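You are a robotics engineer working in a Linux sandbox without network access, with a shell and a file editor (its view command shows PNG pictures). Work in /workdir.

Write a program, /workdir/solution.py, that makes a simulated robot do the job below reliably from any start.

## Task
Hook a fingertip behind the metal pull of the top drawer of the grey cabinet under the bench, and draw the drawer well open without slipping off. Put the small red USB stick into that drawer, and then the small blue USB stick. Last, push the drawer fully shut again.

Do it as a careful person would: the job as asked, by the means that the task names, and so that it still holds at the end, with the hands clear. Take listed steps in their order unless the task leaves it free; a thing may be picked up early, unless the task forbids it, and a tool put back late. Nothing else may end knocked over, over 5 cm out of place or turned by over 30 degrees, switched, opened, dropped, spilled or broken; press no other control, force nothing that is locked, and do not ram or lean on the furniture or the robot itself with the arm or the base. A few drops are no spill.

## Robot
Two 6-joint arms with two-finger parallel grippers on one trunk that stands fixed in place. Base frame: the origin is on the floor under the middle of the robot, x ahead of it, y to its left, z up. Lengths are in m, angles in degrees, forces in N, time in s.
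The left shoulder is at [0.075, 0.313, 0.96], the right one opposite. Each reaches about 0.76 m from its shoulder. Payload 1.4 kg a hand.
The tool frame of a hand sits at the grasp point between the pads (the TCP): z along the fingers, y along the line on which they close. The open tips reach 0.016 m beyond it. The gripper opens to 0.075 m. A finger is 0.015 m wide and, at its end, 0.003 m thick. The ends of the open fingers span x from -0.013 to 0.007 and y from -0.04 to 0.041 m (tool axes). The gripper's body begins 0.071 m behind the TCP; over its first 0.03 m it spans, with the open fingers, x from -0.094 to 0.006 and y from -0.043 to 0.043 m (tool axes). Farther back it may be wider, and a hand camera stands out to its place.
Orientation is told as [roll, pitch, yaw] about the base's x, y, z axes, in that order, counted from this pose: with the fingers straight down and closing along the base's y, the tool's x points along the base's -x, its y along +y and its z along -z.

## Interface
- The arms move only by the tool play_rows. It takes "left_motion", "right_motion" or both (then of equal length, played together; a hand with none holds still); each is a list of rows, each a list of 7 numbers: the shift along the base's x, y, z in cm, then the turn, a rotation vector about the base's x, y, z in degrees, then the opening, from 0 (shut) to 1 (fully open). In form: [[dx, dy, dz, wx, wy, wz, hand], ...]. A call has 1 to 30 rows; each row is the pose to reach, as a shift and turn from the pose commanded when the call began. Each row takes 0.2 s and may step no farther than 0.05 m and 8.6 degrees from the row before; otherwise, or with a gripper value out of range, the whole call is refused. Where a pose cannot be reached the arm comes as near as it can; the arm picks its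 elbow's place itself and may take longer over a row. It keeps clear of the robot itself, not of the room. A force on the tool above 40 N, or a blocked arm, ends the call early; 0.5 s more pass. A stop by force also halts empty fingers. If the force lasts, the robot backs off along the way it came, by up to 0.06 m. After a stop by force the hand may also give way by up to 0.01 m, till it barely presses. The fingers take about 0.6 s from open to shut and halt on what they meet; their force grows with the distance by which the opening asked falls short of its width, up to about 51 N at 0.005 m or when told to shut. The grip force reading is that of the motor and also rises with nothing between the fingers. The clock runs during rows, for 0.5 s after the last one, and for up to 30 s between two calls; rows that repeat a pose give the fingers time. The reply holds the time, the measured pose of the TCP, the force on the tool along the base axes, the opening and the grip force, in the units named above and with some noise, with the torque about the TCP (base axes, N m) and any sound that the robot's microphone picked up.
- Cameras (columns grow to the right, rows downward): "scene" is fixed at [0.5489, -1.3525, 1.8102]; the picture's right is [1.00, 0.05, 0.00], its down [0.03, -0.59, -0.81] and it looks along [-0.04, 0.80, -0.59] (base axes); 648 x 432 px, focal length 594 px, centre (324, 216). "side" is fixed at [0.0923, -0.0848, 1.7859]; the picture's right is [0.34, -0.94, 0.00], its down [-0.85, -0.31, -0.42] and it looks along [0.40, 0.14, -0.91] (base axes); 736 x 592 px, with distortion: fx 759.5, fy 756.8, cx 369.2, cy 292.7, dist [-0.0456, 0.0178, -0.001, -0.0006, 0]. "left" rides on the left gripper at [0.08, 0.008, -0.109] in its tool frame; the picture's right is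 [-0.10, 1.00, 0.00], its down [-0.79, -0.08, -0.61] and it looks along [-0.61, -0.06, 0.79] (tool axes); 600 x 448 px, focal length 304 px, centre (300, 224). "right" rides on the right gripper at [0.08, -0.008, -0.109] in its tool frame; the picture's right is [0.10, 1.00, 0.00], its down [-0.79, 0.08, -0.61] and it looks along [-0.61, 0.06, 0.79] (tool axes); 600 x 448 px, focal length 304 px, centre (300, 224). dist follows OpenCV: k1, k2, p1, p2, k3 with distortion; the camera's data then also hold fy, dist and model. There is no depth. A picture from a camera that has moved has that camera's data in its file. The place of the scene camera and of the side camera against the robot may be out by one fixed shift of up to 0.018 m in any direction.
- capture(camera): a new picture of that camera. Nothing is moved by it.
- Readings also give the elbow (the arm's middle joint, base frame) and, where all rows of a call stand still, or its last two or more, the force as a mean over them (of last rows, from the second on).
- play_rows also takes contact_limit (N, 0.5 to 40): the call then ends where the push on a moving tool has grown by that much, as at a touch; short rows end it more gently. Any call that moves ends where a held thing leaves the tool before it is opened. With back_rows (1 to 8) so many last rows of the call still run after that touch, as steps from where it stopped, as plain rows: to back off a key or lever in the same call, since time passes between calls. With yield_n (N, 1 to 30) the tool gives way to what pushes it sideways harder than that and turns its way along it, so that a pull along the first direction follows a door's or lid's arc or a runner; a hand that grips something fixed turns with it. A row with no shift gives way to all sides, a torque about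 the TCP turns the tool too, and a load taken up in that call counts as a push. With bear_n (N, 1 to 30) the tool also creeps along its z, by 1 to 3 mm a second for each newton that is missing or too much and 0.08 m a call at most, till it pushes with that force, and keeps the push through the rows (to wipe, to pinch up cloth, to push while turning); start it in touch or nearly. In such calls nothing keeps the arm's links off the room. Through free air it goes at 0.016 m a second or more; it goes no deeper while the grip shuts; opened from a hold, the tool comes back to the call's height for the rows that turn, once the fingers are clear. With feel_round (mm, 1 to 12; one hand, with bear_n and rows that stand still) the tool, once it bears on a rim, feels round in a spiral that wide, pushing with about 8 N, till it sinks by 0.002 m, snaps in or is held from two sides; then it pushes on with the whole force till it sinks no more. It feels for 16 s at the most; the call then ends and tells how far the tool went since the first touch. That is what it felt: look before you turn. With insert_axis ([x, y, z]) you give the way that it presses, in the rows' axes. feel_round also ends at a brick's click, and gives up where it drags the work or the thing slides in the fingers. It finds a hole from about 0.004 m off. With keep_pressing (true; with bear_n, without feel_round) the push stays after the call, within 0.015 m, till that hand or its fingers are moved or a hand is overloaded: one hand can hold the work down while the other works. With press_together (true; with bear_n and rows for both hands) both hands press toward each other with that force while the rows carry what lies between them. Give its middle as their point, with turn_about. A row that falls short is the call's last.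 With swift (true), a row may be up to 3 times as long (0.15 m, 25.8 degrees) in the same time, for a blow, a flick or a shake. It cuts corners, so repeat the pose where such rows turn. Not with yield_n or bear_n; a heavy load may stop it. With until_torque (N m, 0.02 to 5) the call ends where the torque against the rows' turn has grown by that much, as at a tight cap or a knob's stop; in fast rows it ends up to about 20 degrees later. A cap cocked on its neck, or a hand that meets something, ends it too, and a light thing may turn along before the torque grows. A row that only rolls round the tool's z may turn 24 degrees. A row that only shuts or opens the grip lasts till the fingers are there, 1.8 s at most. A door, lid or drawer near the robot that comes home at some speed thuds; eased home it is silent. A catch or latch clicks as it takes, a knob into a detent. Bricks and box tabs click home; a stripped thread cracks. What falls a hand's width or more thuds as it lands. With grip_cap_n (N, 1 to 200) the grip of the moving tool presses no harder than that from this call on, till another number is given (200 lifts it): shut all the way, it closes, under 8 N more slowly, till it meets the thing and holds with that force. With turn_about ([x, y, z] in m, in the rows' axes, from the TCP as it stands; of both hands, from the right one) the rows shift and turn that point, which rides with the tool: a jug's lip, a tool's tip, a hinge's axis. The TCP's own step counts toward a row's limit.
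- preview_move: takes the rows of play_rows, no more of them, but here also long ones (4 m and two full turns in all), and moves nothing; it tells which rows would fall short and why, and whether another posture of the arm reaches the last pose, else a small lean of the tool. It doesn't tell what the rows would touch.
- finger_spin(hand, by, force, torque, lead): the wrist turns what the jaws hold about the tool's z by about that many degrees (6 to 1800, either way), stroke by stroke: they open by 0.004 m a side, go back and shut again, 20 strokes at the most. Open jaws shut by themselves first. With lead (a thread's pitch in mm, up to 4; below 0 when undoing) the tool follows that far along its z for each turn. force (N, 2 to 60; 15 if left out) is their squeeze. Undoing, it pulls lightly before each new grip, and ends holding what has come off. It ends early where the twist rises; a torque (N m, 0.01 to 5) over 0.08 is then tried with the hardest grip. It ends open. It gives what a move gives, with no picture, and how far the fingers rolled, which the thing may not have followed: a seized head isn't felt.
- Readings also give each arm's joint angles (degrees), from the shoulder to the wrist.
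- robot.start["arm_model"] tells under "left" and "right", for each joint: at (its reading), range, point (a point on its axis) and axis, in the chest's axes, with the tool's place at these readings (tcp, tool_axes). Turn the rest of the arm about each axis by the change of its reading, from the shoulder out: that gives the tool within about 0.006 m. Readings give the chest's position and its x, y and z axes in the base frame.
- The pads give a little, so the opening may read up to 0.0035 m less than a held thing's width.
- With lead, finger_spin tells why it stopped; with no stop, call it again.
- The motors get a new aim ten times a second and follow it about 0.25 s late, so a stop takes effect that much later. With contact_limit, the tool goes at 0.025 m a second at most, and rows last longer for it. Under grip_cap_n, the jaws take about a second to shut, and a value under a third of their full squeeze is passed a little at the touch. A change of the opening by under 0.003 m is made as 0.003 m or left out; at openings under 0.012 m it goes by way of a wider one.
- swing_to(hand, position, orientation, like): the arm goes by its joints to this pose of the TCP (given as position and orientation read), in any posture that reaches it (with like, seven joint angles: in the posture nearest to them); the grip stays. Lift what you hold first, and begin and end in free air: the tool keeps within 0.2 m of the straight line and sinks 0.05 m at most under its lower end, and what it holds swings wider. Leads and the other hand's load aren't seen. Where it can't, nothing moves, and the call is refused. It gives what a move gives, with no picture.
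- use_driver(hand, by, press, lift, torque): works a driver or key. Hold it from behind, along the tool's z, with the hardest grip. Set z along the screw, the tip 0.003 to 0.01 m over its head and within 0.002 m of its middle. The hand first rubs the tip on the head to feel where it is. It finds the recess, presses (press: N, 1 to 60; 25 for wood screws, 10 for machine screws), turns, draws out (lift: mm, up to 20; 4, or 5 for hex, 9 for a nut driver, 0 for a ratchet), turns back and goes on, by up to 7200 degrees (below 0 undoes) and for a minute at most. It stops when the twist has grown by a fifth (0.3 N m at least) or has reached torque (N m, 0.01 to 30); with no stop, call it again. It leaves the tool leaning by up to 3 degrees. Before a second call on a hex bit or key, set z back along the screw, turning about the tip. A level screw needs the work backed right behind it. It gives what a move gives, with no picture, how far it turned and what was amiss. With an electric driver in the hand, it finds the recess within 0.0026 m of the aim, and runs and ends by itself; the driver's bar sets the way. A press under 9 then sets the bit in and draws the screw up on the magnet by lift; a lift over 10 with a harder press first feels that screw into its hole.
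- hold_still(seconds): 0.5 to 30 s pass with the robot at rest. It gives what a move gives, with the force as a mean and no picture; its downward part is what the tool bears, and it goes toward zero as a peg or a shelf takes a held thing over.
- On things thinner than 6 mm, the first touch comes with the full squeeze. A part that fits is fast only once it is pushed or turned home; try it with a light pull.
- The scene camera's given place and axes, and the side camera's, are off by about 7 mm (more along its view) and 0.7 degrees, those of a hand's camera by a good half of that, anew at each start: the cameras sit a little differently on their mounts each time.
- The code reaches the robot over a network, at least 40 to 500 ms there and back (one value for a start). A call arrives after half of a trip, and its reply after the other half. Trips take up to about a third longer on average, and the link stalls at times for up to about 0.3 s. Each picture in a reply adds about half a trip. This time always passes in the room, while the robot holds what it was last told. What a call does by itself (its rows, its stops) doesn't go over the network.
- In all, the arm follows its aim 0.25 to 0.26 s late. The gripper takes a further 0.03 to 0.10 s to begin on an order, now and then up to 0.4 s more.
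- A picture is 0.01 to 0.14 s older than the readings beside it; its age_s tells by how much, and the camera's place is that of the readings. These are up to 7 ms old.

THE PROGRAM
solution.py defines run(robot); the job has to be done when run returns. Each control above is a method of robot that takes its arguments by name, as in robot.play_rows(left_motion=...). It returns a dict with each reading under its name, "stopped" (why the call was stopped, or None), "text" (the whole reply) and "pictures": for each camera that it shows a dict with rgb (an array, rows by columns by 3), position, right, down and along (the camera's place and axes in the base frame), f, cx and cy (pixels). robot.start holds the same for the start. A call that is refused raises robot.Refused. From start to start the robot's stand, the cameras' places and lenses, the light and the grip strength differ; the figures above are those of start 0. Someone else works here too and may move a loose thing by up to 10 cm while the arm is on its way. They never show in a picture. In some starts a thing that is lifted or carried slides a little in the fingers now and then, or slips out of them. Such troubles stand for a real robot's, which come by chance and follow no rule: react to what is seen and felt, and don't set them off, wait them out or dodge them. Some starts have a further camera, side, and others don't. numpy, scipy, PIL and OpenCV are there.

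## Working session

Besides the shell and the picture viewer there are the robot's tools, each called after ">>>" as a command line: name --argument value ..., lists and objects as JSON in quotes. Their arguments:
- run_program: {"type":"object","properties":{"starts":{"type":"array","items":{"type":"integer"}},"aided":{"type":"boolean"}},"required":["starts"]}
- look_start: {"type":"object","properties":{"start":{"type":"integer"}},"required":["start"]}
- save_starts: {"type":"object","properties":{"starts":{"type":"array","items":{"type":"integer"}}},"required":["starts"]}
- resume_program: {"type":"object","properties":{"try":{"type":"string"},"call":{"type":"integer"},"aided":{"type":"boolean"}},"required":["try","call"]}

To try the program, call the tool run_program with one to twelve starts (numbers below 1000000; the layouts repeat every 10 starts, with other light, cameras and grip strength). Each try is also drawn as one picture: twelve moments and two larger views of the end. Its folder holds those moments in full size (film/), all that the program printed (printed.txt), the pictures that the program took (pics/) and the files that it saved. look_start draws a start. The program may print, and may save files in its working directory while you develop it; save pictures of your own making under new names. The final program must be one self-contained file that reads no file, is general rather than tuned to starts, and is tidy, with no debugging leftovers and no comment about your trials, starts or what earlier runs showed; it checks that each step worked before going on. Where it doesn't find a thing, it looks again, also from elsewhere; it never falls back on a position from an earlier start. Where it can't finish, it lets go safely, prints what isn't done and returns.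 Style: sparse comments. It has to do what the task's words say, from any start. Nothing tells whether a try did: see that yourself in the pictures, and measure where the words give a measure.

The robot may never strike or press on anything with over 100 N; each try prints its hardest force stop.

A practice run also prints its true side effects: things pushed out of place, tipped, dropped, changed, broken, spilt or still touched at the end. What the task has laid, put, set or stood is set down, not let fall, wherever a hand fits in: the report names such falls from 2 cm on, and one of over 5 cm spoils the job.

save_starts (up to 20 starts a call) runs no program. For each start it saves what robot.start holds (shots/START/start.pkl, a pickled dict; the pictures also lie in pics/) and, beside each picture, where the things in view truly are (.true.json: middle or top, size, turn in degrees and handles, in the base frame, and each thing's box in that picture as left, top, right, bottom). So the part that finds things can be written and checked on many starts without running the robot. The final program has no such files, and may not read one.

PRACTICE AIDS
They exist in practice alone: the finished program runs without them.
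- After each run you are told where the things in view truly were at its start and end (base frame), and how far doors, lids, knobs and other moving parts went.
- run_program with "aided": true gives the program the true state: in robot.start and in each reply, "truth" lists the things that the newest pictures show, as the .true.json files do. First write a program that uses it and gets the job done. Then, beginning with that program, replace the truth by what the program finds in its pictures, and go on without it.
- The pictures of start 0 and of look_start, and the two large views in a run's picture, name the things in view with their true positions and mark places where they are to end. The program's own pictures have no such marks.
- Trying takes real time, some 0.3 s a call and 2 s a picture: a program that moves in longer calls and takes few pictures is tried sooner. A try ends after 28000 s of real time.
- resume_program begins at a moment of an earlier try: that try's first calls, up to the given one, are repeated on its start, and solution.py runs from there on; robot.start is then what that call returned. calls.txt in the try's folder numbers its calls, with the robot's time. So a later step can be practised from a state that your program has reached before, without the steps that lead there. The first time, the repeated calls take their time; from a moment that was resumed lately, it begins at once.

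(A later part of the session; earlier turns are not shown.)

```bash
cd /workdir/dev && cat build.sh && wc -l p1.py p2.py p2b.py k3.py p3.py p4.py dbg.py && cat p1.py p2.py
```

```text
cd /workdir/dev; cat p1.py p2.py p2b.py k3.py p3.py p4.py > sol.py
if [ "$1" = final ]; then cp sol.py ../solution.py; else cat sol.py dbg.py > ../solution.py; fi
   84 p1.py
  223 p2.py
   86 p2b.py
   80 k3.py
  270 p3.py
  314 p4.py
   47 dbg.py
 1104 total
"""Open the cabinet's top drawer with a hooked fingertip, put the red and then the blue USB stick in, and shut it."""
import copy
import itertools

import cv2
import numpy as np
from scipy import ndimage
from scipy.optimize import least_squares
from scipy.spatial import cKDTree
from scipy.spatial.transform import Rotation, Slerp

X, Y, Z = np.eye(3)
DOWNWARD = np.diag([-1.0, 1.0, -1.0])
RNG = np.random.default_rng(0)

# Furniture dimensions in the cabinet frame: origin on the floor under the middle of the front,
# x out of the front, y to the right, z up.
PULL_Z, PULL_OUT, PULL_RADIUS = 0.552, 0.04, 0.005
BOW = [(0.0, 0.055), (0.018, 0.052), (0.029, 0.048), (0.036, 0.037), (0.04, 0.015)]
BOW = BOW + [(x, -y) for x, y in BOW[::-1]]
DRAWERS, PITCH, FRONT_TOP, FRONT_HALF, FRONT_THICK = 6, 0.096, 0.5986, 0.156, 0.018
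CASE_HALF, CASE_TOP = 0.1795, 0.62
TRAY_HALF, TRAY_FLOOR, TRAY_RIM = 0.14, 0.516, 0.58
BENCH_OUT, BENCH_UNDER, BENCH_TOP, BENCH_END = 0.05, 0.71, 0.74, -0.32
FURNITURE = [((-0.7, BENCH_OUT), (BENCH_END, 1.5), (BENCH_UNDER, BENCH_TOP)),
             ((-0.7, 0.03), (-0.3, 1.5), (0.665, BENCH_UNDER)),
             ((-0.01, 0.03), (-0.29, -0.25), (0, BENCH_UNDER)),
             ((-0.5, 0), (-CASE_HALF, CASE_HALF), (0, CASE_TOP))]
STICK = np.array([0.04, 0.0175, 0.009])

# Gripper dimensions in the tool frame.
FULL_GAP, TIP = 0.075, 0.016
FINGER_OUTLINE = np.array([(0.006, 0.0205, -0.047), (0.006, 0.0072, -0.012), (0.0044, 0.0031, TIP), (0.0044, 0.0, TIP),
                           (-0.007, -0.0003, 0.012), (-0.02, 0.0, -0.002), (-0.045, 0.0016, -0.03)])

HOOK_DEPTH, DRAW_TO, WELL_OPEN = 0.025, 0.34, 0.25


class Trouble(Exception):
    pass


def unit(v):
    return v / np.maximum(np.linalg.norm(v, axis=-1, keepdims=True), 1e-12)


def turn(axis, degrees):
    return Rotation.from_rotvec(np.multiply.outer(degrees, axis), degrees=True).as_matrix()


def turn_between(a, b):
    return Rotation.from_matrix(b @ np.swapaxes(a, -1, -2)).as_rotvec(degrees=True)


def polyline(corners, step):
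    corners = np.asarray(corners, float)
    run = np.r_[0, np.cumsum(np.linalg.norm(np.diff(corners, axis=0), axis=1))]
    at = np.linspace(0, run[-1], int(run[-1] / step) + 2)
    return np.stack([np.interp(at, run, c) for c in corners.T], axis=1)


def grid(*values):
    return np.array(list(itertools.product(*values)), float).T


class Frame:
    def __init__(self, origin, axes):
        self.origin, self.axes = np.asarray(origin, float), np.asarray(axes, float)

    def out(self, local):
        return np.asarray(local) @ self.axes.T + self.origin

    def into(self, points):
        return (np.asarray(points) - self.origin) @ self.axes

    def moved(self, shift, rotvec=(0, 0, 0), pivot=0.0):
        rot = Rotation.from_rotvec(rotvec, degrees=True).as_matrix()
        return Frame(rot @ (self.origin - pivot) + pivot + shift, rot @ self.axes)

    def levelled(self, anchor):
        axes = turn(Z, np.degrees(np.arctan2(-self.axes[0, 1], self.axes[1, 1])))
        return Frame(self.out(anchor) - axes @ anchor, axes)


# ---------------------------------------------------------------- seeing

EDGE, RISE, SEAM, BAR = range(4)
PRIOR = 1.4


class View:
    """A picture with its camera; `shut_off` marks the pixels that the gripper covers."""

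    def __init__(self, picture):
        self.rgb = np.asarray(picture["rgb"]).astype(np.float32)
        self.grey = np.log(self.rgb.mean(axis=2) + 10)
        self.camera = Frame(picture["position"], np.array([picture["right"], picture["down"], picture["along"]]).T)
        self.focal = np.array([picture["f"], picture.get("fy", picture["f"])])
        self.centre = np.array([picture["cx"], picture["cy"]])
        self.dist = np.asarray(picture.get("dist", np.zeros(5)), float)
        self.shut_off = np.zeros(self.grey.shape, np.float32)

    def project(self, points):
        local = self.camera.into(points)
        flat = np.clip(local[..., :2] / np.maximum(local[..., 2:], 1e-3), -3, 3)
        r2 = (flat ** 2).sum(axis=-1, keepdims=True)
        return flat * (1 + self.dist[0] * r2 + self.dist[1] * r2 ** 2) * self.focal + self.centre

    def on_level(self, pixels, height):
        flat = (np.asarray(pixels, float) - self.centre) / self.focal
        flat = flat / (1 + self.dist[0] * (flat ** 2).sum(axis=-1, keepdims=True))
        ray = flat @ self.camera.axes[:, :2].T + self.camera.axes[:, 2]
        return self.camera.origin + ray * (height - self.camera.origin[2]) / np.minimum(ray[..., 2:], -1e-3)

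    def within(self, frame):
        view = copy.copy(self)
        view.camera = Frame(frame.into(self.camera.origin), frame.axes.T @ self.camera.axes)
        return view

    def sees(self, pixels):
        return sample(1 - self.shut_off, pixels) > 0.99


def sample(image, pixels, border=cv2.BORDER_CONSTANT):
    pixels = np.asarray(pixels, np.float32)
    found = cv2.remap(image, pixels.reshape(-1, pixels.shape[-2], 2), None, cv2.INTER_LINEAR, borderMode=border)
    return found.reshape(pixels.shape[:-1] + image.shape[2:])


def strokes(corners, step, kind, radius=0.0, slides=0):
    """Rows of: middle (3), direction (3), kind, radius, whether it rides with the top drawer."""
    points = polyline(corners, step)
    extra = np.tile([kind, radius, slides], (len(points) - 1, 1))
    return np.c_[(points[1:] + points[:-1]) / 2, unit(np.diff(points, axis=0)), extra]


def responses(image, pixels, along, kind, width, reach):
    """How much each stroke looks like its kind at half-pixel offsets across it."""
    across = along[:, ::-1] * [-1, 1]
    pad = 2 * int(width.max() * 1.5 + 4)
    offsets = np.arange(-2 * reach - pad, 2 * reach + pad + 1) / 2
    line = pixels[:, None] + offsets[:, None] * across[:, None]
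    profile = np.mean([sample(image, line + s * along[:, None], cv2.BORDER_REPLICATE) for s in (-2.4, -1.2, 0, 1.2, 2.4)], axis=0)
    profile = ndimage.gaussian_filter1d(profile, 1.0, axis=1)
    middle = np.arange(pad, len(offsets) - pad)

    def at(offset):
        steps = np.round(2 * offset * np.ones(len(pixels))).astype(int)
        return np.take_along_axis(profile, middle + steps[:, None], axis=1)

    slope = at(1.0) - at(-1.0)
    left, right = at(-width - 2.0), at(width + 2.0)
    inner = (at(-0.6 * width) + at(0.0) + at(0.6 * width)) / 3
    kind = kind[:, None]
    value = np.select([kind == EDGE, kind == RISE, kind == SEAM],
                      [np.abs(slope) / 0.15, slope / 0.2, (np.minimum(left, right) - at(0.0)) / 0.05],
                      (inner - 0.75 * np.maximum(left, right) - 0.25 * np.minimum(left, right)) / 0.15)
    value = np.maximum(value, 0)
    return value / (1 + ndimage.maximum_filter1d(value, 13, axis=1))


def climb(table, slope, origin, tries, blurs):
    """Mean-shift each try uphill on the strokes' response tables, keeping the better half at each blur."""
    size = table.shape[1]
    rows = np.arange(len(table)) * size
    pairs = (slope[:, None] * slope[None]).reshape(-1, len(table)).T

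    def read(values, tries):
        at = np.clip(2 * (tries - origin) @ slope + (size - 1) / 2, 0, size - 1.001)
        low = at.astype(int)
        return values.ravel()[low + rows] * (low + 1 - at) + values.ravel()[low + rows + 1] * (at - low)

    def ranked(values, tries):
        return tries[np.argsort(PRIOR / 2 * (tries ** 2).sum(axis=1) - read(values, tries).sum(axis=1))]

    for blur in blurs:
        soft = ndimage.gaussian_filter1d(table, 2 * blur, axis=1) * np.hypot(1, blur)
        soft[:, [0, -1]] = 0.5 * soft.mean(axis=1, keepdims=True)
        rise = 2 * ndimage.gaussian_filter1d(table, 2 * blur, axis=1, order=1) * np.hypot(1, blur)
        tries = ranked(soft, tries)[:96]
        for _ in range(10):
            stiff = (read(soft, tries) @ pairs).reshape(len(tries), len(origin), -1) / (1 + blur ** 2) / 1.5
            step = np.linalg.solve(stiff + PRIOR * np.eye(len(origin)), (read(rise, tries) @ slope.T - PRIOR * tries)[..., None])
            tries = tries + step[..., 0]
        tries = ranked(soft, tries)[:max(8, len(tries) // 2)]
    return tries, read(table, tries[:1])[0]


def fit_strokes(view, model, place, spread, hidden=False):
    """Find the parameters of place(params) -> (points, directions) that lay the model on the picture.

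    `spread` is their prior standard deviation about zero. Returns them and the match of each stroke seen.
    """
    spread = np.asarray(spread, float)
    best = np.zeros(len(spread))
    tries = RNG.normal(size=(3000, len(spread))) * RNG.uniform(0.2, 1.4, size=(3000, 1))
    match = np.full(len(model), np.nan)
    for reach, blurs in ((70, (5, 3, 2)), (24, (2, 1.2)), (8, (1.2, 0.6))):
        points, directions = place(best * spread)
        pixels = view.project(points)
        along = view.project(points + 1e-3 * directions) - pixels
        scale = view.focal[0] / np.maximum(view.camera.into(points)[:, 2], 0.03)
        seen = view.sees(pixels) & (np.linalg.norm(along, axis=1) > 2e-4 * scale) & np.logical_not(hidden)
        if seen.sum() < 12:
            return best * spread, match
        pixels, along = pixels[seen], unit(along[seen])
        across = along[:, ::-1] * [-1, 1]
        slope = np.array([((view.project(place((best + d) * spread)[0][seen]) - pixels) * across).sum(axis=1) / 0.01
                          for d in 0.01 * np.eye(len(spread))])
        table = responses(view.grey, pixels, along, model[seen, 6], np.minimum((model[:, 7] * scale)[seen], 25), reach)
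        tries, fits = climb(table, slope, best, tries, blurs)
        best = tries[0]
    match[seen] = fits
    return best * spread, match


def quality(match):
    return np.nansum(match) / (np.isfinite(match).sum() + 10)


def evidence(match):
    return np.nansum(match - 0.2)


def cabinet_strokes(drawn):
    def ring(y, z, radius, step, slides):
        angles = np.linspace(0, 2 * np.pi, 13)
        return strokes(np.c_[0 * angles, y + radius * np.cos(angles), z + radius * np.sin(angles)], step, EDGE, 0, slides)

    parts = [strokes([(0, -CASE_HALF, CASE_TOP), (0, CASE_HALF, CASE_TOP)], 0.02, EDGE),
             strokes([(BENCH_OUT, -0.3, BENCH_UNDER), (BENCH_OUT, 0.4, BENCH_UNDER)], 0.025, EDGE)]
    for k in range(DRAWERS):
        top, pull, step = FRONT_TOP - k * PITCH, PULL_Z - k * PITCH, 0.008 + 0.004 * k
        parts.append(strokes([(x, y, pull) for x, y in BOW[2:-2]], step / 2, BAR, PULL_RADIUS, k == 0))
        parts.append(strokes([(0, -FRONT_HALF, top), (0, FRONT_HALF, top)], step, EDGE if drawn and k == 0 else SEAM, 0.001))
        for side in (-1, 1):
            parts.append(strokes([(0, side * FRONT_HALF, top), (0, side * FRONT_HALF, top - PITCH)], step, SEAM, 0.0007))
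            parts.append(strokes([(0, side * CASE_HALF, top), (0, side * CASE_HALF, top - PITCH)], step, EDGE))
            if k < 2:
                parts.append(ring(side * BOW[0][1], pull, 0.0095, step / 2, k == 0))
    if drawn:
        front = np.array([(-FRONT_THICK, -FRONT_HALF, FRONT_TOP), (0, -FRONT_HALF, FRONT_TOP),
                          (0, FRONT_HALF, FRONT_TOP), (-FRONT_THICK, FRONT_HALF, FRONT_TOP)])
        rim = np.array([(-0.03, TRAY_HALF + 0.003, TRAY_RIM), (-0.3, TRAY_HALF + 0.003, TRAY_RIM)])
        parts += [strokes(front, 0.005, EDGE, 0, 1), strokes(front[[0, 3]], 0.005, RISE, 0, 1),
                  strokes(rim, 0.008, RISE, 0, 1), strokes(rim[::-1] * [1, -1, 1], 0.008, RISE, 0, 1)]
    return np.concatenate(parts)


def hidden_by(boxes, eye, points):
    hidden = np.zeros(len(points), bool)
    for box in boxes:
        share = (np.array(box) + [0.003, -0.003] - eye[:, None]) / (points - eye + 1e-9)[..., None]
        hidden |= np.maximum(share.min(axis=2).max(axis=1), 0) < np.minimum(share.max(axis=2).min(axis=1), 1)
    return hidden


def fit_cabinet(view, frame, opening, pivot, shift, degrees, slide=1e-4):
    """Refine the cabinet's frame and the drawer's opening within the given doubts."""
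    model = cabinet_strokes(opening > 0.025)

    def place(x):
        moved = frame.moved(x[:3], x[3:6], pivot)
        return moved.out(model[:, :3] + (opening + x[6]) * model[:, 8:] * X), model[:, 3:6] @ moved.axes.T

    tray = ((-0.1, opening), (-TRAY_HALF, TRAY_HALF), (FRONT_TOP - PITCH, TRAY_RIM))
    hidden = hidden_by(FURNITURE + [tray], frame.into(view.camera.origin), frame.into(place(np.zeros(7))[0]))
    x, match = fit_strokes(view, model, place, np.r_[shift * np.ones(3), degrees * np.ones(3), slide], hidden)
    return frame.moved(x[:3], x[3:6], pivot), opening + x[6], match


def cabinet_guesses(view, count=3):
    """Places and headings at which a stack of bright bows hangs under a bench edge."""
    cell = 0.005
    ground = np.stack(np.meshgrid(np.arange(0.0, 1.1, cell), np.arange(-0.9, 0.9, cell), [0.0], indexing="ij"), -1)[:, :, 0]
    smooth = cv2.GaussianBlur(view.grey, (0, 0), 0.8)
    bright = cv2.morphologyEx(smooth, cv2.MORPH_TOPHAT, cv2.getStructuringElement(cv2.MORPH_ELLIPSE, (9, 9)))
    bright = cv2.GaussianBlur(np.minimum(bright / 0.35, 1) * (1 - view.shut_off), (0, 0), 1.0)
    bow = np.c_[polyline(BOW, 0.008), np.zeros(len(polyline(BOW, 0.008)))]
    edge = polyline([(BENCH_OUT, -0.28, 0), (BENCH_OUT, 0.28, 0)], 0.04)
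    plain = np.array([(0, y, 0) for y in (-0.13, -0.11, -0.09, 0.09, 0.11, 0.13)])

    def gather(image, offsets):
        padded, (h, w) = np.pad(image, 70), image.shape
        return np.array([padded[i:i + h, j:j + w] for i, j in np.round(offsets[:, :2] / cell).astype(int) + 70])

    found = []
    for rise in np.arange(-0.03, 0.031, 0.012):
        levels = [sample(bright, view.project(ground + (PULL_Z + rise - k * PITCH / 2) * Z)) for k in range(2 * DRAWERS)]
        on, between = sum(levels[::2]), sum(levels[1::2])
        pixels = view.project(ground + (BENCH_UNDER + rise) * Z)
        top = np.where(view.sees(pixels), sample(smooth, pixels), np.nan)
        for heading in np.arange(95, 266, 5):
            axes = turn(Z, heading)
            drop = gather(top, (edge - 0.015 * X) @ axes.T) - gather(top, (edge + 0.015 * X) @ axes.T)
            score = (gather(on - 0.5 * between, bow @ axes.T).mean(axis=0) - gather(on + between, plain @ axes.T).mean(axis=0) / 2
                     + 2 * (drop > 0.3).mean(axis=0))
            score[((view.camera.origin - ground) @ axes[:, 0] < 0.05) | (ground @ axes[:, 0] > -0.25)] = -9
            spot = np.unravel_index(np.argmax(score), score.shape)
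            found.append((score[spot], Frame(ground[spot] + rise * Z, axes)))
    guesses = []
    for _, frame in sorted(found, key=lambda item: -item[0]):
        if all(np.linalg.norm(frame.origin - g.origin) > 0.05 or frame.axes[:, 0] @ g.axes[:, 0] < 0.98 for g in guesses):
            guesses.append(frame)
    return guesses[:count]
```

```bash
cd /workdir/dev && cat p2b.py k3.py
```

```text
def cover_gripper(view, tool, gap):
    finger = np.r_[FINGER_OUTLINE, grid((-0.08, 0.006), (0.002, 0.021), (-0.064,)).T] + gap / 2 * Y
    half = max(0.043, gap / 2 + 0.021)
    for solid in (finger, finger * [1, -1, 1], grid((-0.094, 0.006), (-half, half), (-0.1, -0.058)).T):
        cv2.fillConvexPoly(view.shut_off, cv2.convexHull(np.round(view.project(tool.out(solid))).astype(np.int32)), 1)
    view.shut_off = cv2.dilate(view.shut_off, np.ones((7, 7)))


def mount_error(view, tool, gap):
    """How far the hand camera sits from its given place (tool axes), from the outline of the fingers."""
    finger = FINGER_OUTLINE + gap / 2 * Y
    model = np.r_[strokes(finger, 0.002, RISE), strokes(finger[::-1] * [1, -1, 1], 0.002, RISE)]
    shift, match = fit_strokes(view, model, lambda x: (tool.out(model[:, :3] - x), model[:, 3:6] @ tool.axes.T), [0.0045] * 3)
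    return shift, quality(match)


def tinted(view, colour):
    red, green, blue = np.moveaxis(cv2.GaussianBlur(view.rgb, (0, 0), 0.7) + 8, 2, 0)
    if colour == "red":
        return (red > 1.75 * green) & (red > 1.6 * blue) & (green - blue < 0.3 * (red - green)) & (red - green > 30)
    return (blue > 1.45 * red) & (blue > 1.15 * green) & (blue - red > 25)


def blobs(view, colour):
    """Outlines of the patches of that colour, drawn halfway between the patch and its surroundings."""
    weights = np.float32([1, -1.3, 0.3] if colour == "red" else [-1, 0, 1])
    strength = cv2.GaussianBlur(view.rgb @ weights / (view.rgb.max(axis=2) + 60), (0, 0), 0.6)
    labels, _ = ndimage.label(tinted(view, colour))
    for number, (rows, columns) in enumerate(ndimage.find_objects(labels), 1):
        top, left = max(rows.start - 8, 0), max(columns.start - 8, 0)
        window = np.s_[top:rows.stop + 8, left:columns.stop + 8]
        core = labels[window] == number
        if core.sum() < 8:
            continue
        away = ndimage.distance_transform_edt(~core)
        level = (np.percentile(strength[window][core], 70) + np.median(strength[window][away > 4])) / 2
        fine = cv2.resize(np.where(away < 4, strength[window] - level, -1).astype(np.float32), None, fx=4, fy=4)
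        outlines = cv2.findContours(np.uint8(fine > 0), cv2.RETR_EXTERNAL, cv2.CHAIN_APPROX_NONE)[0]
        if outlines:
            yield (max(outlines, key=len)[:, 0] - 1.5) / 4 + [left, top]


def fit_stick(view, outline, height, slack):
    """Lay the stick's body under an outline. Returns the misfit and a frame under its middle with x along it."""
    angles = np.linspace(0, 2 * np.pi, 32, endpoint=False)
    compass = np.array([np.cos(angles), np.sin(angles)])
    extent = (outline @ compass).max(axis=0) + 0.9
    cut = ~view.sees(outline[(outline @ compass).argmax(axis=0)] + 2 * compass.T)
    flat = view.on_level(outline, height + STICK[2] / 2)
    middle = flat.mean(axis=0) - STICK[2] / 2 * Z
    if cut.mean() > 0.4 or not 0.02 < np.linalg.norm(np.ptp(flat, axis=0)) < 0.14:
        return np.inf, None
    noise = 0.5 + 0.0005 * view.focal[0] / np.linalg.norm(middle - view.camera.origin)

    def place(x):
        return Frame(middle + x[:3] / 1000, turn(Z, x[3]))

    def misses(x, size):
        corners = place(x).out(grid((-0.5, 0.5), (-0.5, 0.5), (0.25, 1)).T * size)
        miss = (view.project(corners) @ compass).max(axis=0) - extent
        return np.r_[np.where(cut & (miss > 0), 0.2 * miss, miss) / noise, 4 * x[2] / 1000 / slack]

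    fits = []
    for size, doubt in ((STICK, 0.0), (STICK[[0, 2, 1]], 0.3)):
        for heading in (0, 60, 120):
            found = least_squares(misses, [0.0, 0.0, 0.0, heading], args=(size,), max_nfev=15)
            fits.append((np.sqrt(np.mean(found.fun ** 2)) + doubt + cut.mean(), place(found.x)))
    return min(fits, key=lambda fit: fit[0])


def drawer_contents(view, frame, opening):
    """Points (cabinet frame) on whatever stands out from the drawer's plain bottom."""
    xs, ys = np.arange(0, max(opening - 0.035, 0.01), 0.002), np.arange(-TRAY_HALF + 0.012, TRAY_HALF - 0.012, 0.002)
    floor = grid(xs, ys, [TRAY_FLOOR + 0.004]).T.reshape(len(xs), len(ys), 3)
    pixels = view.project(frame.out(floor))
    walls = [((-0.1, opening), (y - 0.007, y + 0.007), (TRAY_FLOOR, TRAY_RIM + 0.012)) for y in (-TRAY_HALF, TRAY_HALF)]
    front = ((opening - FRONT_THICK - 0.01, opening), (-FRONT_HALF, FRONT_HALF), (TRAY_FLOOR, FRONT_TOP + 0.006))
    hidden = hidden_by(FURNITURE + walls + [front], frame.into(view.camera.origin), floor.reshape(-1, 3)).reshape(floor.shape[:2])
    shade = np.log(cv2.GaussianBlur(sample(view.rgb, pixels), (0, 0), 1) + 15)
    tint = shade - shade.mean(axis=2, keepdims=True)
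    odd = ((np.linalg.norm(tint - np.median(tint, axis=(0, 1)), axis=2) > 0.17)
           | (np.abs(shade.mean(axis=2) - ndimage.median_filter(shade.mean(axis=2), 19)) > 0.2))
    points = floor[::2, ::2][(odd & view.sees(pixels) & ~ndimage.binary_dilation(hidden, iterations=2))[::2, ::2]]
    return np.r_[points, points + 0.014 * Z]


# ---------------------------------------------------------------- arm geometry

# Joints: yaw, shoulder lift, elbow bend, wrist pitch, wrist sway, roll; all but yaw count from the stretched arm.
UPPER_ARM, FOREARM, WRIST_LINK, SHOULDER_OUT = 0.264, 0.2522, 0.074, 0.02
WRIST_CENTRE = np.array([-0.044, 0.0, -0.166])
JOINT_LOW = np.array([-140, -60, 20, -70, -78, -113])
JOINT_HIGH = np.array([140, 113, 155, 97, 78, 113])


def dot(a, b):
    return (a * b).sum(axis=-1)


def joints_for(base, position, axes):
    centre = position + axes @ WRIST_CENTRE
    radial = unit((centre - base) * [1, 1, 0])
    normal = np.cross(Z, radial)
    sway = dot(axes[..., 2], normal)
    link = unit(axes[..., 2] - sway[..., None] * normal)
    span = centre - WRIST_LINK * link - base - SHOULDER_OUT * radial
    bend = np.arccos(np.clip((dot(span, span) - UPPER_ARM ** 2 - FOREARM ** 2) / (2 * UPPER_ARM * FOREARM), -1, 1))
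    lift = np.arctan2(dot(span, radial), span[..., 2]) - np.arctan2(FOREARM * np.sin(bend), UPPER_ARM + FOREARM * np.cos(bend))
    pitch = (np.arctan2(dot(link, radial), link[..., 2]) - lift - bend + np.pi) % (2 * np.pi) - np.pi
    back = np.cross(normal, link)
    roll = np.arctan2(-dot(back, axes[..., 1]), dot(back, axes[..., 0]))
    yaw = np.arctan2(radial[..., 1], radial[..., 0])
    return np.degrees(np.stack([yaw, lift, bend, pitch, np.arcsin(np.clip(sway, -1, 1)), roll], axis=-1))


def skeleton(base, joints):
    """Shoulder, elbow, wrist, wrist motor, TCP and tool axes."""
    yaw, lift, bend, pitch, sway, roll = np.moveaxis(np.radians(joints), -1, 0)[..., None]
    radial = np.cos(yaw) * X + np.sin(yaw) * Y
    normal = np.cross(Z, radial)
    upper, fore, link = (np.sin(a) * radial + np.cos(a) * Z for a in (lift, lift + bend, lift + bend + pitch))
    shoulder = base + SHOULDER_OUT * radial
    elbow = shoulder + UPPER_ARM * upper
    wrist = elbow + FOREARM * fore
    centre = wrist + WRIST_LINK * link
    back = np.cross(normal, link)
    z = np.cos(sway) * link + np.sin(sway) * normal
    x = np.cos(roll) * back + np.sin(roll) * np.cross(z, back)
    axes = np.stack([x, np.cross(z, x), z], axis=-1)
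    return shoulder, elbow, wrist, centre - 0.05 * back, centre - axes @ WRIST_CENTRE, axes


def hand_balls(gap):
    """Centres and radii in the tool frame; the first four are the fingertips."""
    finger = [(0.001, 0.002, 0.013, 0.003), (-0.002, 0.004, 0.004, 0.005),
              (0.001, 0.005, -0.008, 0.005), (0.0, 0.008, -0.024, 0.008), (-0.003, 0.012, -0.043, 0.011),
              (-0.006, 0.013, -0.064, 0.013), (-0.016, 0.003, -0.003, 0.004), (-0.029, 0.004, -0.018, 0.005),
              (-0.043, 0.005, -0.034, 0.006), (-0.064, 0.007, -0.047, 0.008), (-0.085, 0.011, -0.063, 0.012),
              (-0.044, 0.012, -0.06, 0.013)]
    balls = [(x, side * (gap / 2 + y), z, r) for x, y, z, r in finger for side in (-1, 1)]
    balls += [(x, y, -0.083, 0.017) for x in (-0.08, -0.044, -0.008) for y in (-0.03, 0, 0.03)]
    balls += [(-0.044, 0, z, 0.032) for z in (-0.11, -0.14, -0.17, -0.195)]
    return np.array(balls + [(-0.08, 0, -0.11, 0.018), (0.015, 0, -0.11, 0.012), (0.05, 0, -0.11, 0.014), (0.086, 0, -0.115, 0.023)])


def arm_balls(base, joints, gap):
    shoulder, elbow, wrist, motor, position, axes = skeleton(base, joints)
    hand = hand_balls(gap)
    links = [motor] + [elbow + s * (wrist - elbow) for s in (1, 0.8, 0.6, 0.4, 0.2, 0)] + [elbow + s * (shoulder - elbow) for s in (0.2, 0.4)]
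    centres = np.concatenate([position[..., None, :] + hand[:, :3] @ np.swapaxes(axes, -1, -2), np.stack(links, axis=-2)], axis=-2)
    return centres, np.r_[hand[:, 3], 0.046, 0.045, 0.04, 0.033, 0.036, 0.04, 0.05, 0.04, 0.04]


def box_distance(points, boxes):
    nearest = np.full(points.shape[:-1], np.inf, np.float32)
    columns = np.moveaxis(points, -1, 0).astype(np.float32, order="C")
    for box in boxes:
        nearest = np.minimum(nearest, sum((c - np.clip(c, low, high)) ** 2 for c, (low, high) in zip(columns, np.float32(box))))
    return np.sqrt(nearest)


TRUNK = [((-0.1, 0.16), (-0.44, 0.44), (0.79, 0.85)), ((-0.075, 0.075), (-0.07, 0.07), (0, 0.79)),
         ((-0.08, 0.0), (-0.04, 0.04), (0.85, 2)),
         ((0, 0.12), (0.25, 0.35), (0.85, 1.0)), ((0, 0.12), (-0.35, -0.25), (0.85, 1.0))]
```

```bash
cd /workdir/dev && cat p3.py
```

```text
class Room:
    """What is known to be in the arms' way; loose things are point clouds in the cabinet frame."""

    def __init__(self):
        self.cabinet, self.opening = None, 0.0
        self.things = {}

    def fittings(self, opening, pull):
        under = FRONT_TOP - PITCH
        boxes = FURNITURE + [((-0.7, -0.26), (BENCH_END, 1.5), (BENCH_TOP, BENCH_TOP + 0.09)),
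                             ((0, PULL_OUT + PULL_RADIUS), (-0.06, 0.06), (0, PULL_Z - PITCH + PULL_RADIUS)),
                             ((opening - FRONT_THICK - 0.004, opening), (-FRONT_HALF, FRONT_HALF), (under, FRONT_TOP)),
                             ((0, opening), (-TRAY_HALF, TRAY_HALF), (under, TRAY_FLOOR)),
                             ((0, opening), (-TRAY_HALF - 0.005, -TRAY_HALF), (under, TRAY_RIM)),
                             ((0, opening), (TRAY_HALF, TRAY_HALF + 0.005), (under, TRAY_RIM))]
        bow = ((opening, opening + PULL_OUT + PULL_RADIUS), (-0.06, 0.06), (PULL_Z - PULL_RADIUS, PULL_Z + PULL_RADIUS))
        return boxes + [bow] * pull

    def clearance(self, hand, joints, gap, touching=False, opening=None):
        """Free space round each ball of the arm; with `touching`, balls near the fingertips need less of it."""
        centres, radii = arm_balls(hand.base, joints, gap)
        parked = ((0, 0.4), sorted(-hand.sign * np.array([0.26, 0.52])), (0.95, 1.3))
        free = 3 * (box_distance(centres, TRUNK + [parked]) - radii - 0.012)
        if self.cabinet is not None:
            local = self.cabinet.into(centres)
            room = box_distance(local, self.fittings(max(self.opening if opening is None else opening, 0), opening is None))
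            balls = hand_balls(gap)
            for cloud in self.things.values():
                near = cKDTree(cloud).query(local[..., :len(balls), :], distance_upper_bound=0.08)[0] - 0.006
                room[..., :len(balls)] = np.minimum(room[..., :len(balls)], near)
            if touching:
                room[..., :len(balls)] += np.maximum(0.03 - 0.3 * np.hypot(balls[:, 0], balls[:, 2] - TIP), 0)
            free = np.minimum(free, room - radii)
        return free

    def cost(self, hand, positions, axes, gap, wanted, least, **options):
        """How awkward these tool poses are: infinite if out of reach or with under `least` of free space."""
        joints = joints_for(hand.base, positions, axes)
        spare = np.minimum(joints - JOINT_LOW, JOINT_HIGH - joints)
        cost = np.where((spare > 0).all(axis=-1), 6 * (np.maximum(1 - spare / 20, 0) ** 2).sum(axis=-1), np.inf)
        able = np.isfinite(cost)
        free = self.clearance(hand, joints[able], gap, **options).min(axis=-1)
        cost[able] += np.where(free > least, 10 * (np.maximum(wanted - free, 0) / (wanted - least)) ** 2, np.inf)
        return cost


# ---------------------------------------------------------------- planning

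def plan_route(room, hand, goal, margin):
    """Tool poses along a short free way in joint space."""
    ends = np.array([joints_for(hand.base, pose.origin, pose.axes) for pose in (hand.tool, goal)])
    end_balls = arm_balls(hand.base, ends, hand.gap)[0]
    end_free = room.clearance(hand, ends, hand.gap)
    for keep, spread in itertools.product((margin, margin / 2), (0, 8, 16, 16, 30, 30)):
        knots = np.tile(np.linspace(*ends, 4), (120 if spread else 1, 1, 1))
        knots[:, 1:3] = np.clip(knots[:, 1:3] + RNG.normal(size=knots[:, 1:3].shape) * spread * [1, 1, 1, 0.7, 0.5, 0.7],
                                np.minimum(JOINT_LOW, ends.min(axis=0)), np.maximum(JOINT_HIGH, ends.max(axis=0)))
        paths = np.concatenate([np.linspace(knots[:, k], knots[:, k + 1], 16, axis=1)[:, 1:] for k in range(3)], axis=1)
        balls = arm_balls(hand.base, paths, hand.gap)[0]
        need = np.minimum(*[free - 0.004 + 0.2 * np.linalg.norm(balls - at, axis=-1) for free, at in zip(end_free, end_balls)])
        clear = (room.clearance(hand, paths, hand.gap) > np.minimum(need, keep)).all(axis=(1, 2))
        if clear.any():
            length = np.linalg.norm(np.diff(balls, axis=1), axis=-1).sum(axis=(1, 2))
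            return [Frame(*pose) for pose in zip(*skeleton(hand.base, paths[np.where(clear, length, np.inf).argmin()])[4:])]
    raise Trouble("no free way for the arm")


def plan_view(room, hand, target, eye, margin):
    """A tool pose whose camera sees the target above the fingers from near `eye`, and its cost."""
    count = 4000
    axes = Rotation.from_rotvec(RNG.normal(size=(count, 3)) * [0.35, 0.35, 0]).as_matrix() @ turn(Z, RNG.uniform(-180, 180, count)) @ DOWNWARD
    rays = unit(RNG.normal(size=(count, 3)) * [0.1, 0.04, 0] + [0, -0.3, 1]) @ hand.mount.axes.T
    distance = np.linalg.norm(target - eye)
    eyes = target - distance * RNG.uniform(0.9, 1.25, (count, 1)) * (axes @ rays[..., None])[..., 0]
    positions = eyes - axes @ hand.mount.origin
    change = joints_for(hand.base, positions, axes) - joints_for(hand.base, hand.tool.origin, hand.tool.axes)
    cost = (dot(eyes - eye, eyes - eye) / (0.2 * distance) ** 2 + dot(change, change) / 80 ** 2 + 4 * (1 + axes[:, 2, 2])
            + room.cost(hand, positions, axes, FULL_GAP, margin + 0.02, margin))
    return cost.min(), Frame(positions[cost.argmin()], axes[cost.argmin()])


def finger_pose(axes, out, up):
    """TCP (cabinet frame) that puts the open finger nearest the front there, its blade centred on the pull."""
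    tip = axes[..., 2] * TIP - axes[..., 1] * np.sign(axes[..., :1, 1]) * (FULL_GAP / 2 + 0.0015)
    blade = axes @ unit(np.array([0.38, 0, 1]))
    return np.multiply.outer(out, X) - HOOK_DEPTH * blade[..., 1:2] / blade[..., 2:] * Y + (PULL_Z + up) * Z - tip


def slant(axes):
    """How far the finger's blade runs outward for each metre upward."""
    return -axes[..., 2, 1] / axes[..., 0, 1]


def tip_at_bar(axes, pushing):
    return PULL_OUT + (0.011 if pushing else -0.007) - HOOK_DEPTH * slant(axes)


def plan_slide(room, hands, openings, pushing):
    """Choose a hand and its axes (cabinet frame) for each of these rising openings; a pull may end short of the last."""
    angles = np.arange(-40, 51, 5), np.arange(-15, 41, 5), np.arange(-20, 21, 10)
    shape = [len(a) for a in angles]

    def axes_for(side, tilt, lean, twist):
        return turn(Z, side * twist) @ turn(Y, lean) @ turn(X, side * tilt) @ turn(Z, side * 90) @ DOWNWARD

    tilt, lean, twist = grid(*angles)
    moves = 0.15 * np.abs(np.indices((3, 3, 3)) - 1).sum(axis=0)
    plans = []
    for hand, side in itertools.product(hands, (-1, 1)):
        axes = axes_for(side, tilt, lean, twist)

        def cost_at(opening, out=0.0, rise=0.0):
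            positions = finger_pose(axes, opening + tip_at_bar(axes, pushing) + out, rise - HOOK_DEPTH)
            return room.cost(hand, room.cabinet.out(positions), room.cabinet.axes @ axes, FULL_GAP, 0.025, 0.005,
                             touching=True, opening=opening).reshape(shape)

        costs = [cost_at(opening) for opening in openings]
        style = ((tilt / 50) ** 2 + ((lean - 8 * pushing) / 18) ** 2 + (twist / 15) ** 2).reshape(shape)
        entry = cost_at(openings[0], -0.01) if pushing else cost_at(openings[0], 0.05 * slant(axes) - 0.006, 0.05)
        totals = [2 * costs[0] + 2 * entry + style]
        for k in range(1, len(openings)):
            reached = ndimage.grey_erosion(np.minimum(totals[-1], 1e9), structure=-moves, mode="nearest")
            totals.append(reached + 0.4 * (np.maximum(costs[k], costs[k if pushing else max(k - 2, 0)]) + style))
        for last in range(len(openings) - 1, -1, -1)[:1 if pushing else 4]:
            total = totals[last] + cost_at(openings[last], 0.05 * slant(axes) + (0.015 if pushing else -0.02), 0.05)
            states = [np.array(np.unravel_index(total.argmin(), shape))]
            for earlier in totals[:last][::-1]:
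                around = np.pad(earlier, 1, constant_values=np.inf)[tuple(slice(i, i + 3) for i in states[-1])] + moves
                states.append(np.clip(states[-1] + np.unravel_index(around.argmin(), moves.shape) - 1, 0, np.array(shape) - 1))
            path = [ndimage.gaussian_filter1d(1.0 * a[i], 0.8, mode="nearest") for a, i in zip(angles, np.array(states[::-1]).T)]
            plans.append((total.min() + 250 * (openings[-1] - openings[last]), hand, axes_for(side, *path)))
    cost, hand, path = min(plans, key=lambda plan: plan[0])
    if cost > 1e6:
        raise Trouble("neither hand can follow the drawer's pull")
    return hand, path


def tips_on(axes, point, gap):
    """TCP that stands the lower fingertip on the level of this point, with the point between the fingers."""
    drop = np.abs(axes[..., 2:, 1]) * gap / 2 + np.abs(axes[..., 2:, 0]) * 0.004
    return point - axes[..., 2] * [0.012, 0.012, TIP] + drop * Z


def plan_grasp(room, hands, stick):
    """The hand, its axes and the opening for pinching the stick across its width."""
    flip, skew, lean, bank = grid((0, 180), np.arange(-32, 33, 8), np.arange(-35, 61, 5), np.arange(-12, 13, 4))
    axes = stick.axes @ turn(Z, flip + skew) @ turn(X, bank) @ turn(Y, -lean) @ DOWNWARD
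    style = (skew / 12) ** 2 + (lean / 20) ** 2 + (bank / 5) ** 2
    plans = []
    for hand, (gap, extra) in itertools.product(hands, ((0.046, 0), (0.032, 3))):
        positions = tips_on(axes, stick.origin, gap)
        cost = style + extra + sum(room.cost(hand, positions + rise * Z, axes, gap, 0.024, 0.01, touching=True) / 2 for rise in (0, 0.05))
        plans.append((cost.min(), hand, axes[cost.argmin()], gap))
    cost, *plan = min(plans, key=lambda plan: plan[0])
    if not np.isfinite(cost):
        raise Trouble("the stick is out of both hands' reach")
    return plan


def plan_carry(room, hand, stick_axes):
    """Poses that take the held stick, low and never over open floor, to a free spot on the drawer's bottom."""
    cabinet = room.cabinet
    x, y, spin, tip = grid(np.arange(0.1, room.opening - 0.045, 0.015), np.arange(-0.105, 0.11, 0.015), np.arange(-90, 91, 15), (-16, -8, 0, 8, 16))
    spots = np.c_[x, y, np.full(len(x), TRAY_FLOOR)]
    axes = turn(Z, spin) @ cabinet.axes.T @ hand.tool.axes @ turn(Y, tip)
    lengthwise = axes @ hand.tool.axes.T @ stick_axes[:, 0]
    footprint = spots + np.array([0.025 * lengthwise, -0.025 * lengthwise, 0.015 * axes[..., 1], -0.015 * axes[..., 1]])
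    free = np.minimum(TRAY_HALF - np.abs(footprint[..., 1]), room.opening - FRONT_THICK - footprint[..., 0])
    free = np.minimum(free, cKDTree(room.things["drawer"][:, :2]).query(footprint[..., :2])[0]).min(axis=0) - 0.01
    cost = np.where(free > 0.008, (np.maximum(0.035 - free, 0) / 0.008) ** 2 + (spin / 70) ** 2 + (tip / 10) ** 2, np.inf)
    positions = tips_on(axes, spots, STICK[1])
    start = cabinet.into(hand.tool.origin)
    for rise, touching in ((0, True), (0.05, False), (np.maximum(start[2] - positions[:, 2:], 0.1), False)):
        able = np.isfinite(cost)
        cost[able] += room.cost(hand, cabinet.out(positions + rise * Z)[able], cabinet.axes @ axes[able], 0.032, 0.03, 0.012, touching=touching)
    for k in np.argsort(cost)[:min(np.isfinite(cost).sum(), 300)]:
        above = np.r_[positions[k, :2], max(start[2], positions[k, 2] + 0.1)]
        edge = [np.r_[max(start[0], 0.02), np.clip(start[1], -0.07, 0.07), above[2]]] if start[2] > BENCH_TOP else []
        points = polyline([start, np.r_[start[:2], above[2]], *edge, above], 0.01)
        turned = Slerp([0, 1], Rotation.from_matrix([hand.tool.axes, cabinet.axes @ axes[k]]))(np.linspace(0, 1, len(points))).as_matrix()
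        if np.isfinite(room.cost(hand, cabinet.out(points[2:]), turned[2:], STICK[1], 0.03, 0.012, touching=True)).all():
            return [Frame(*pose) for pose in zip(cabinet.out(points), turned)], Frame(cabinet.out(positions[k]), turned[-1])
    raise Trouble("no free spot in the drawer is within reach")


# ---------------------------------------------------------------- moving

class Hand:
    def __init__(self, robot, side):
        self.robot, self.side = robot, side
        self.sign = 1 if side == "left" else -1
        self.base = robot.start["chest position"] + np.array(robot.start["arm_model"][side]["point"][0]) * [1, 1, 0]
        self.parking = Frame(self.base + [0.19, self.sign * 0.1, 0.02], DOWNWARD)
        self.read(robot.start)
        self.aim, self.asked_gap = self.tool, FULL_GAP
        camera = View(robot.start["pictures"][side]).camera
        self.mount = Frame(self.tool.into(camera.origin), self.tool.axes.T @ camera.axes)
        self.mount_errors = []

    def read(self, reply):
        angles = Rotation.from_euler("xyz", reply[self.side + "_orientation"], degrees=True)
        self.tool = Frame(reply[self.side + "_position"], angles.as_matrix() @ DOWNWARD)
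        self.gap = reply[self.side + "_finger_gap"]

    def look(self, picture=None):
        picture = picture or self.robot.capture(camera=self.side)["pictures"][self.side]
        view = View(picture)
        axes = view.camera.axes @ self.mount.axes.T
        tool = Frame(view.camera.origin - axes @ self.mount.origin, axes)
        if self.gap > 0.07 and len(self.mount_errors) < 5:
            error, fit = mount_error(view, tool, self.gap)
            if fit > 0.3:
                self.mount_errors.append(error)
        if self.mount_errors:
            view.camera = view.camera.moved(axes @ np.median(self.mount_errors, axis=0))
        cover_gripper(view, tool, self.gap)
        return view

    def play(self, positions, axes):
        rows = np.c_[(positions - self.aim.origin) * 100, turn_between(self.aim.axes, axes), np.full(len(axes), self.asked_gap / FULL_GAP)]
        reply = self.robot.play_rows(**{self.side + "_motion": rows.tolist()})
        self.read(reply)
        cut_short = reply["stopped"] or next((reply[key] for key in reply if "out of reach" in key), None)
        self.aim = self.tool if cut_short else Frame(positions[-1], axes[-1])
        if cut_short:
            raise Trouble(f"the {self.side} arm stopped: {cut_short}")

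    def follow(self, poses, speed, rest=1):
        """Go through the poses at up to `speed` (m/s), easing in and out."""
        points = np.array([pose.origin for pose in (self.aim, *poses)])
        axes = np.array([pose.axes for pose in (self.aim, *poses)])
        rows = np.maximum(np.linalg.norm(np.diff(points, axis=0), axis=1) / (0.2 * speed),
                          np.linalg.norm(turn_between(axes[:-1], axes[1:]), axis=1) / min(6, 50 * speed))
        run = np.r_[0, np.cumsum(rows + 1e-6)]
        bounds = np.linspace(0, run[-1], int(run[-1] / 24) + 2)
        for begin, end in zip(bounds, bounds[1:]):
            count = int(end - begin) + 3
            pace = np.minimum(np.minimum(np.arange(count) + 0.5, count - 0.5 - np.arange(count)) / 2, 1)
            at = np.r_[np.minimum(begin + (end - begin) * np.cumsum(pace) / pace.sum(), end), [end] * rest]
            self.play(np.stack([np.interp(at, run, c) for c in points.T], axis=1), Slerp(run, Rotation.from_matrix(axes))(at).as_matrix())

    def reach(self, goal, speed=0.05, within=0.003, tries=3):
        """Go to the pose, aiming off by what the soft joints fall short. Tells whether it got there."""
        for _ in range(tries):
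            lead = self.aim.origin - self.tool.origin
            self.follow([goal.moved(unit(lead) * min(np.linalg.norm(lead), 0.02))], speed)
            if np.linalg.norm(self.tool.origin - goal.origin) < within:
                return True
        return False

    def shift(self, by, speed=0.05):
        self.follow([self.aim.moved(by)], speed)

    def grip(self, gap):
        if gap != self.asked_gap:
            self.asked_gap = gap
            self.follow([self.aim], 0.05, rest=2)

    def touch_down(self, limit):
        """Sink in small steps until the hand stops following, then ease off."""
        top, behind = self.tool.origin[2], []
        while top - self.tool.origin[2] < limit:
            behind.append(self.tool.origin[2] - self.aim.origin[2])
            if behind[-1] - min(behind[-4:]) > 0.005:
                self.shift(0.002 * Z)
                return
            self.shift(-0.004 * Z)
        raise Trouble("the hand met no surface")
```

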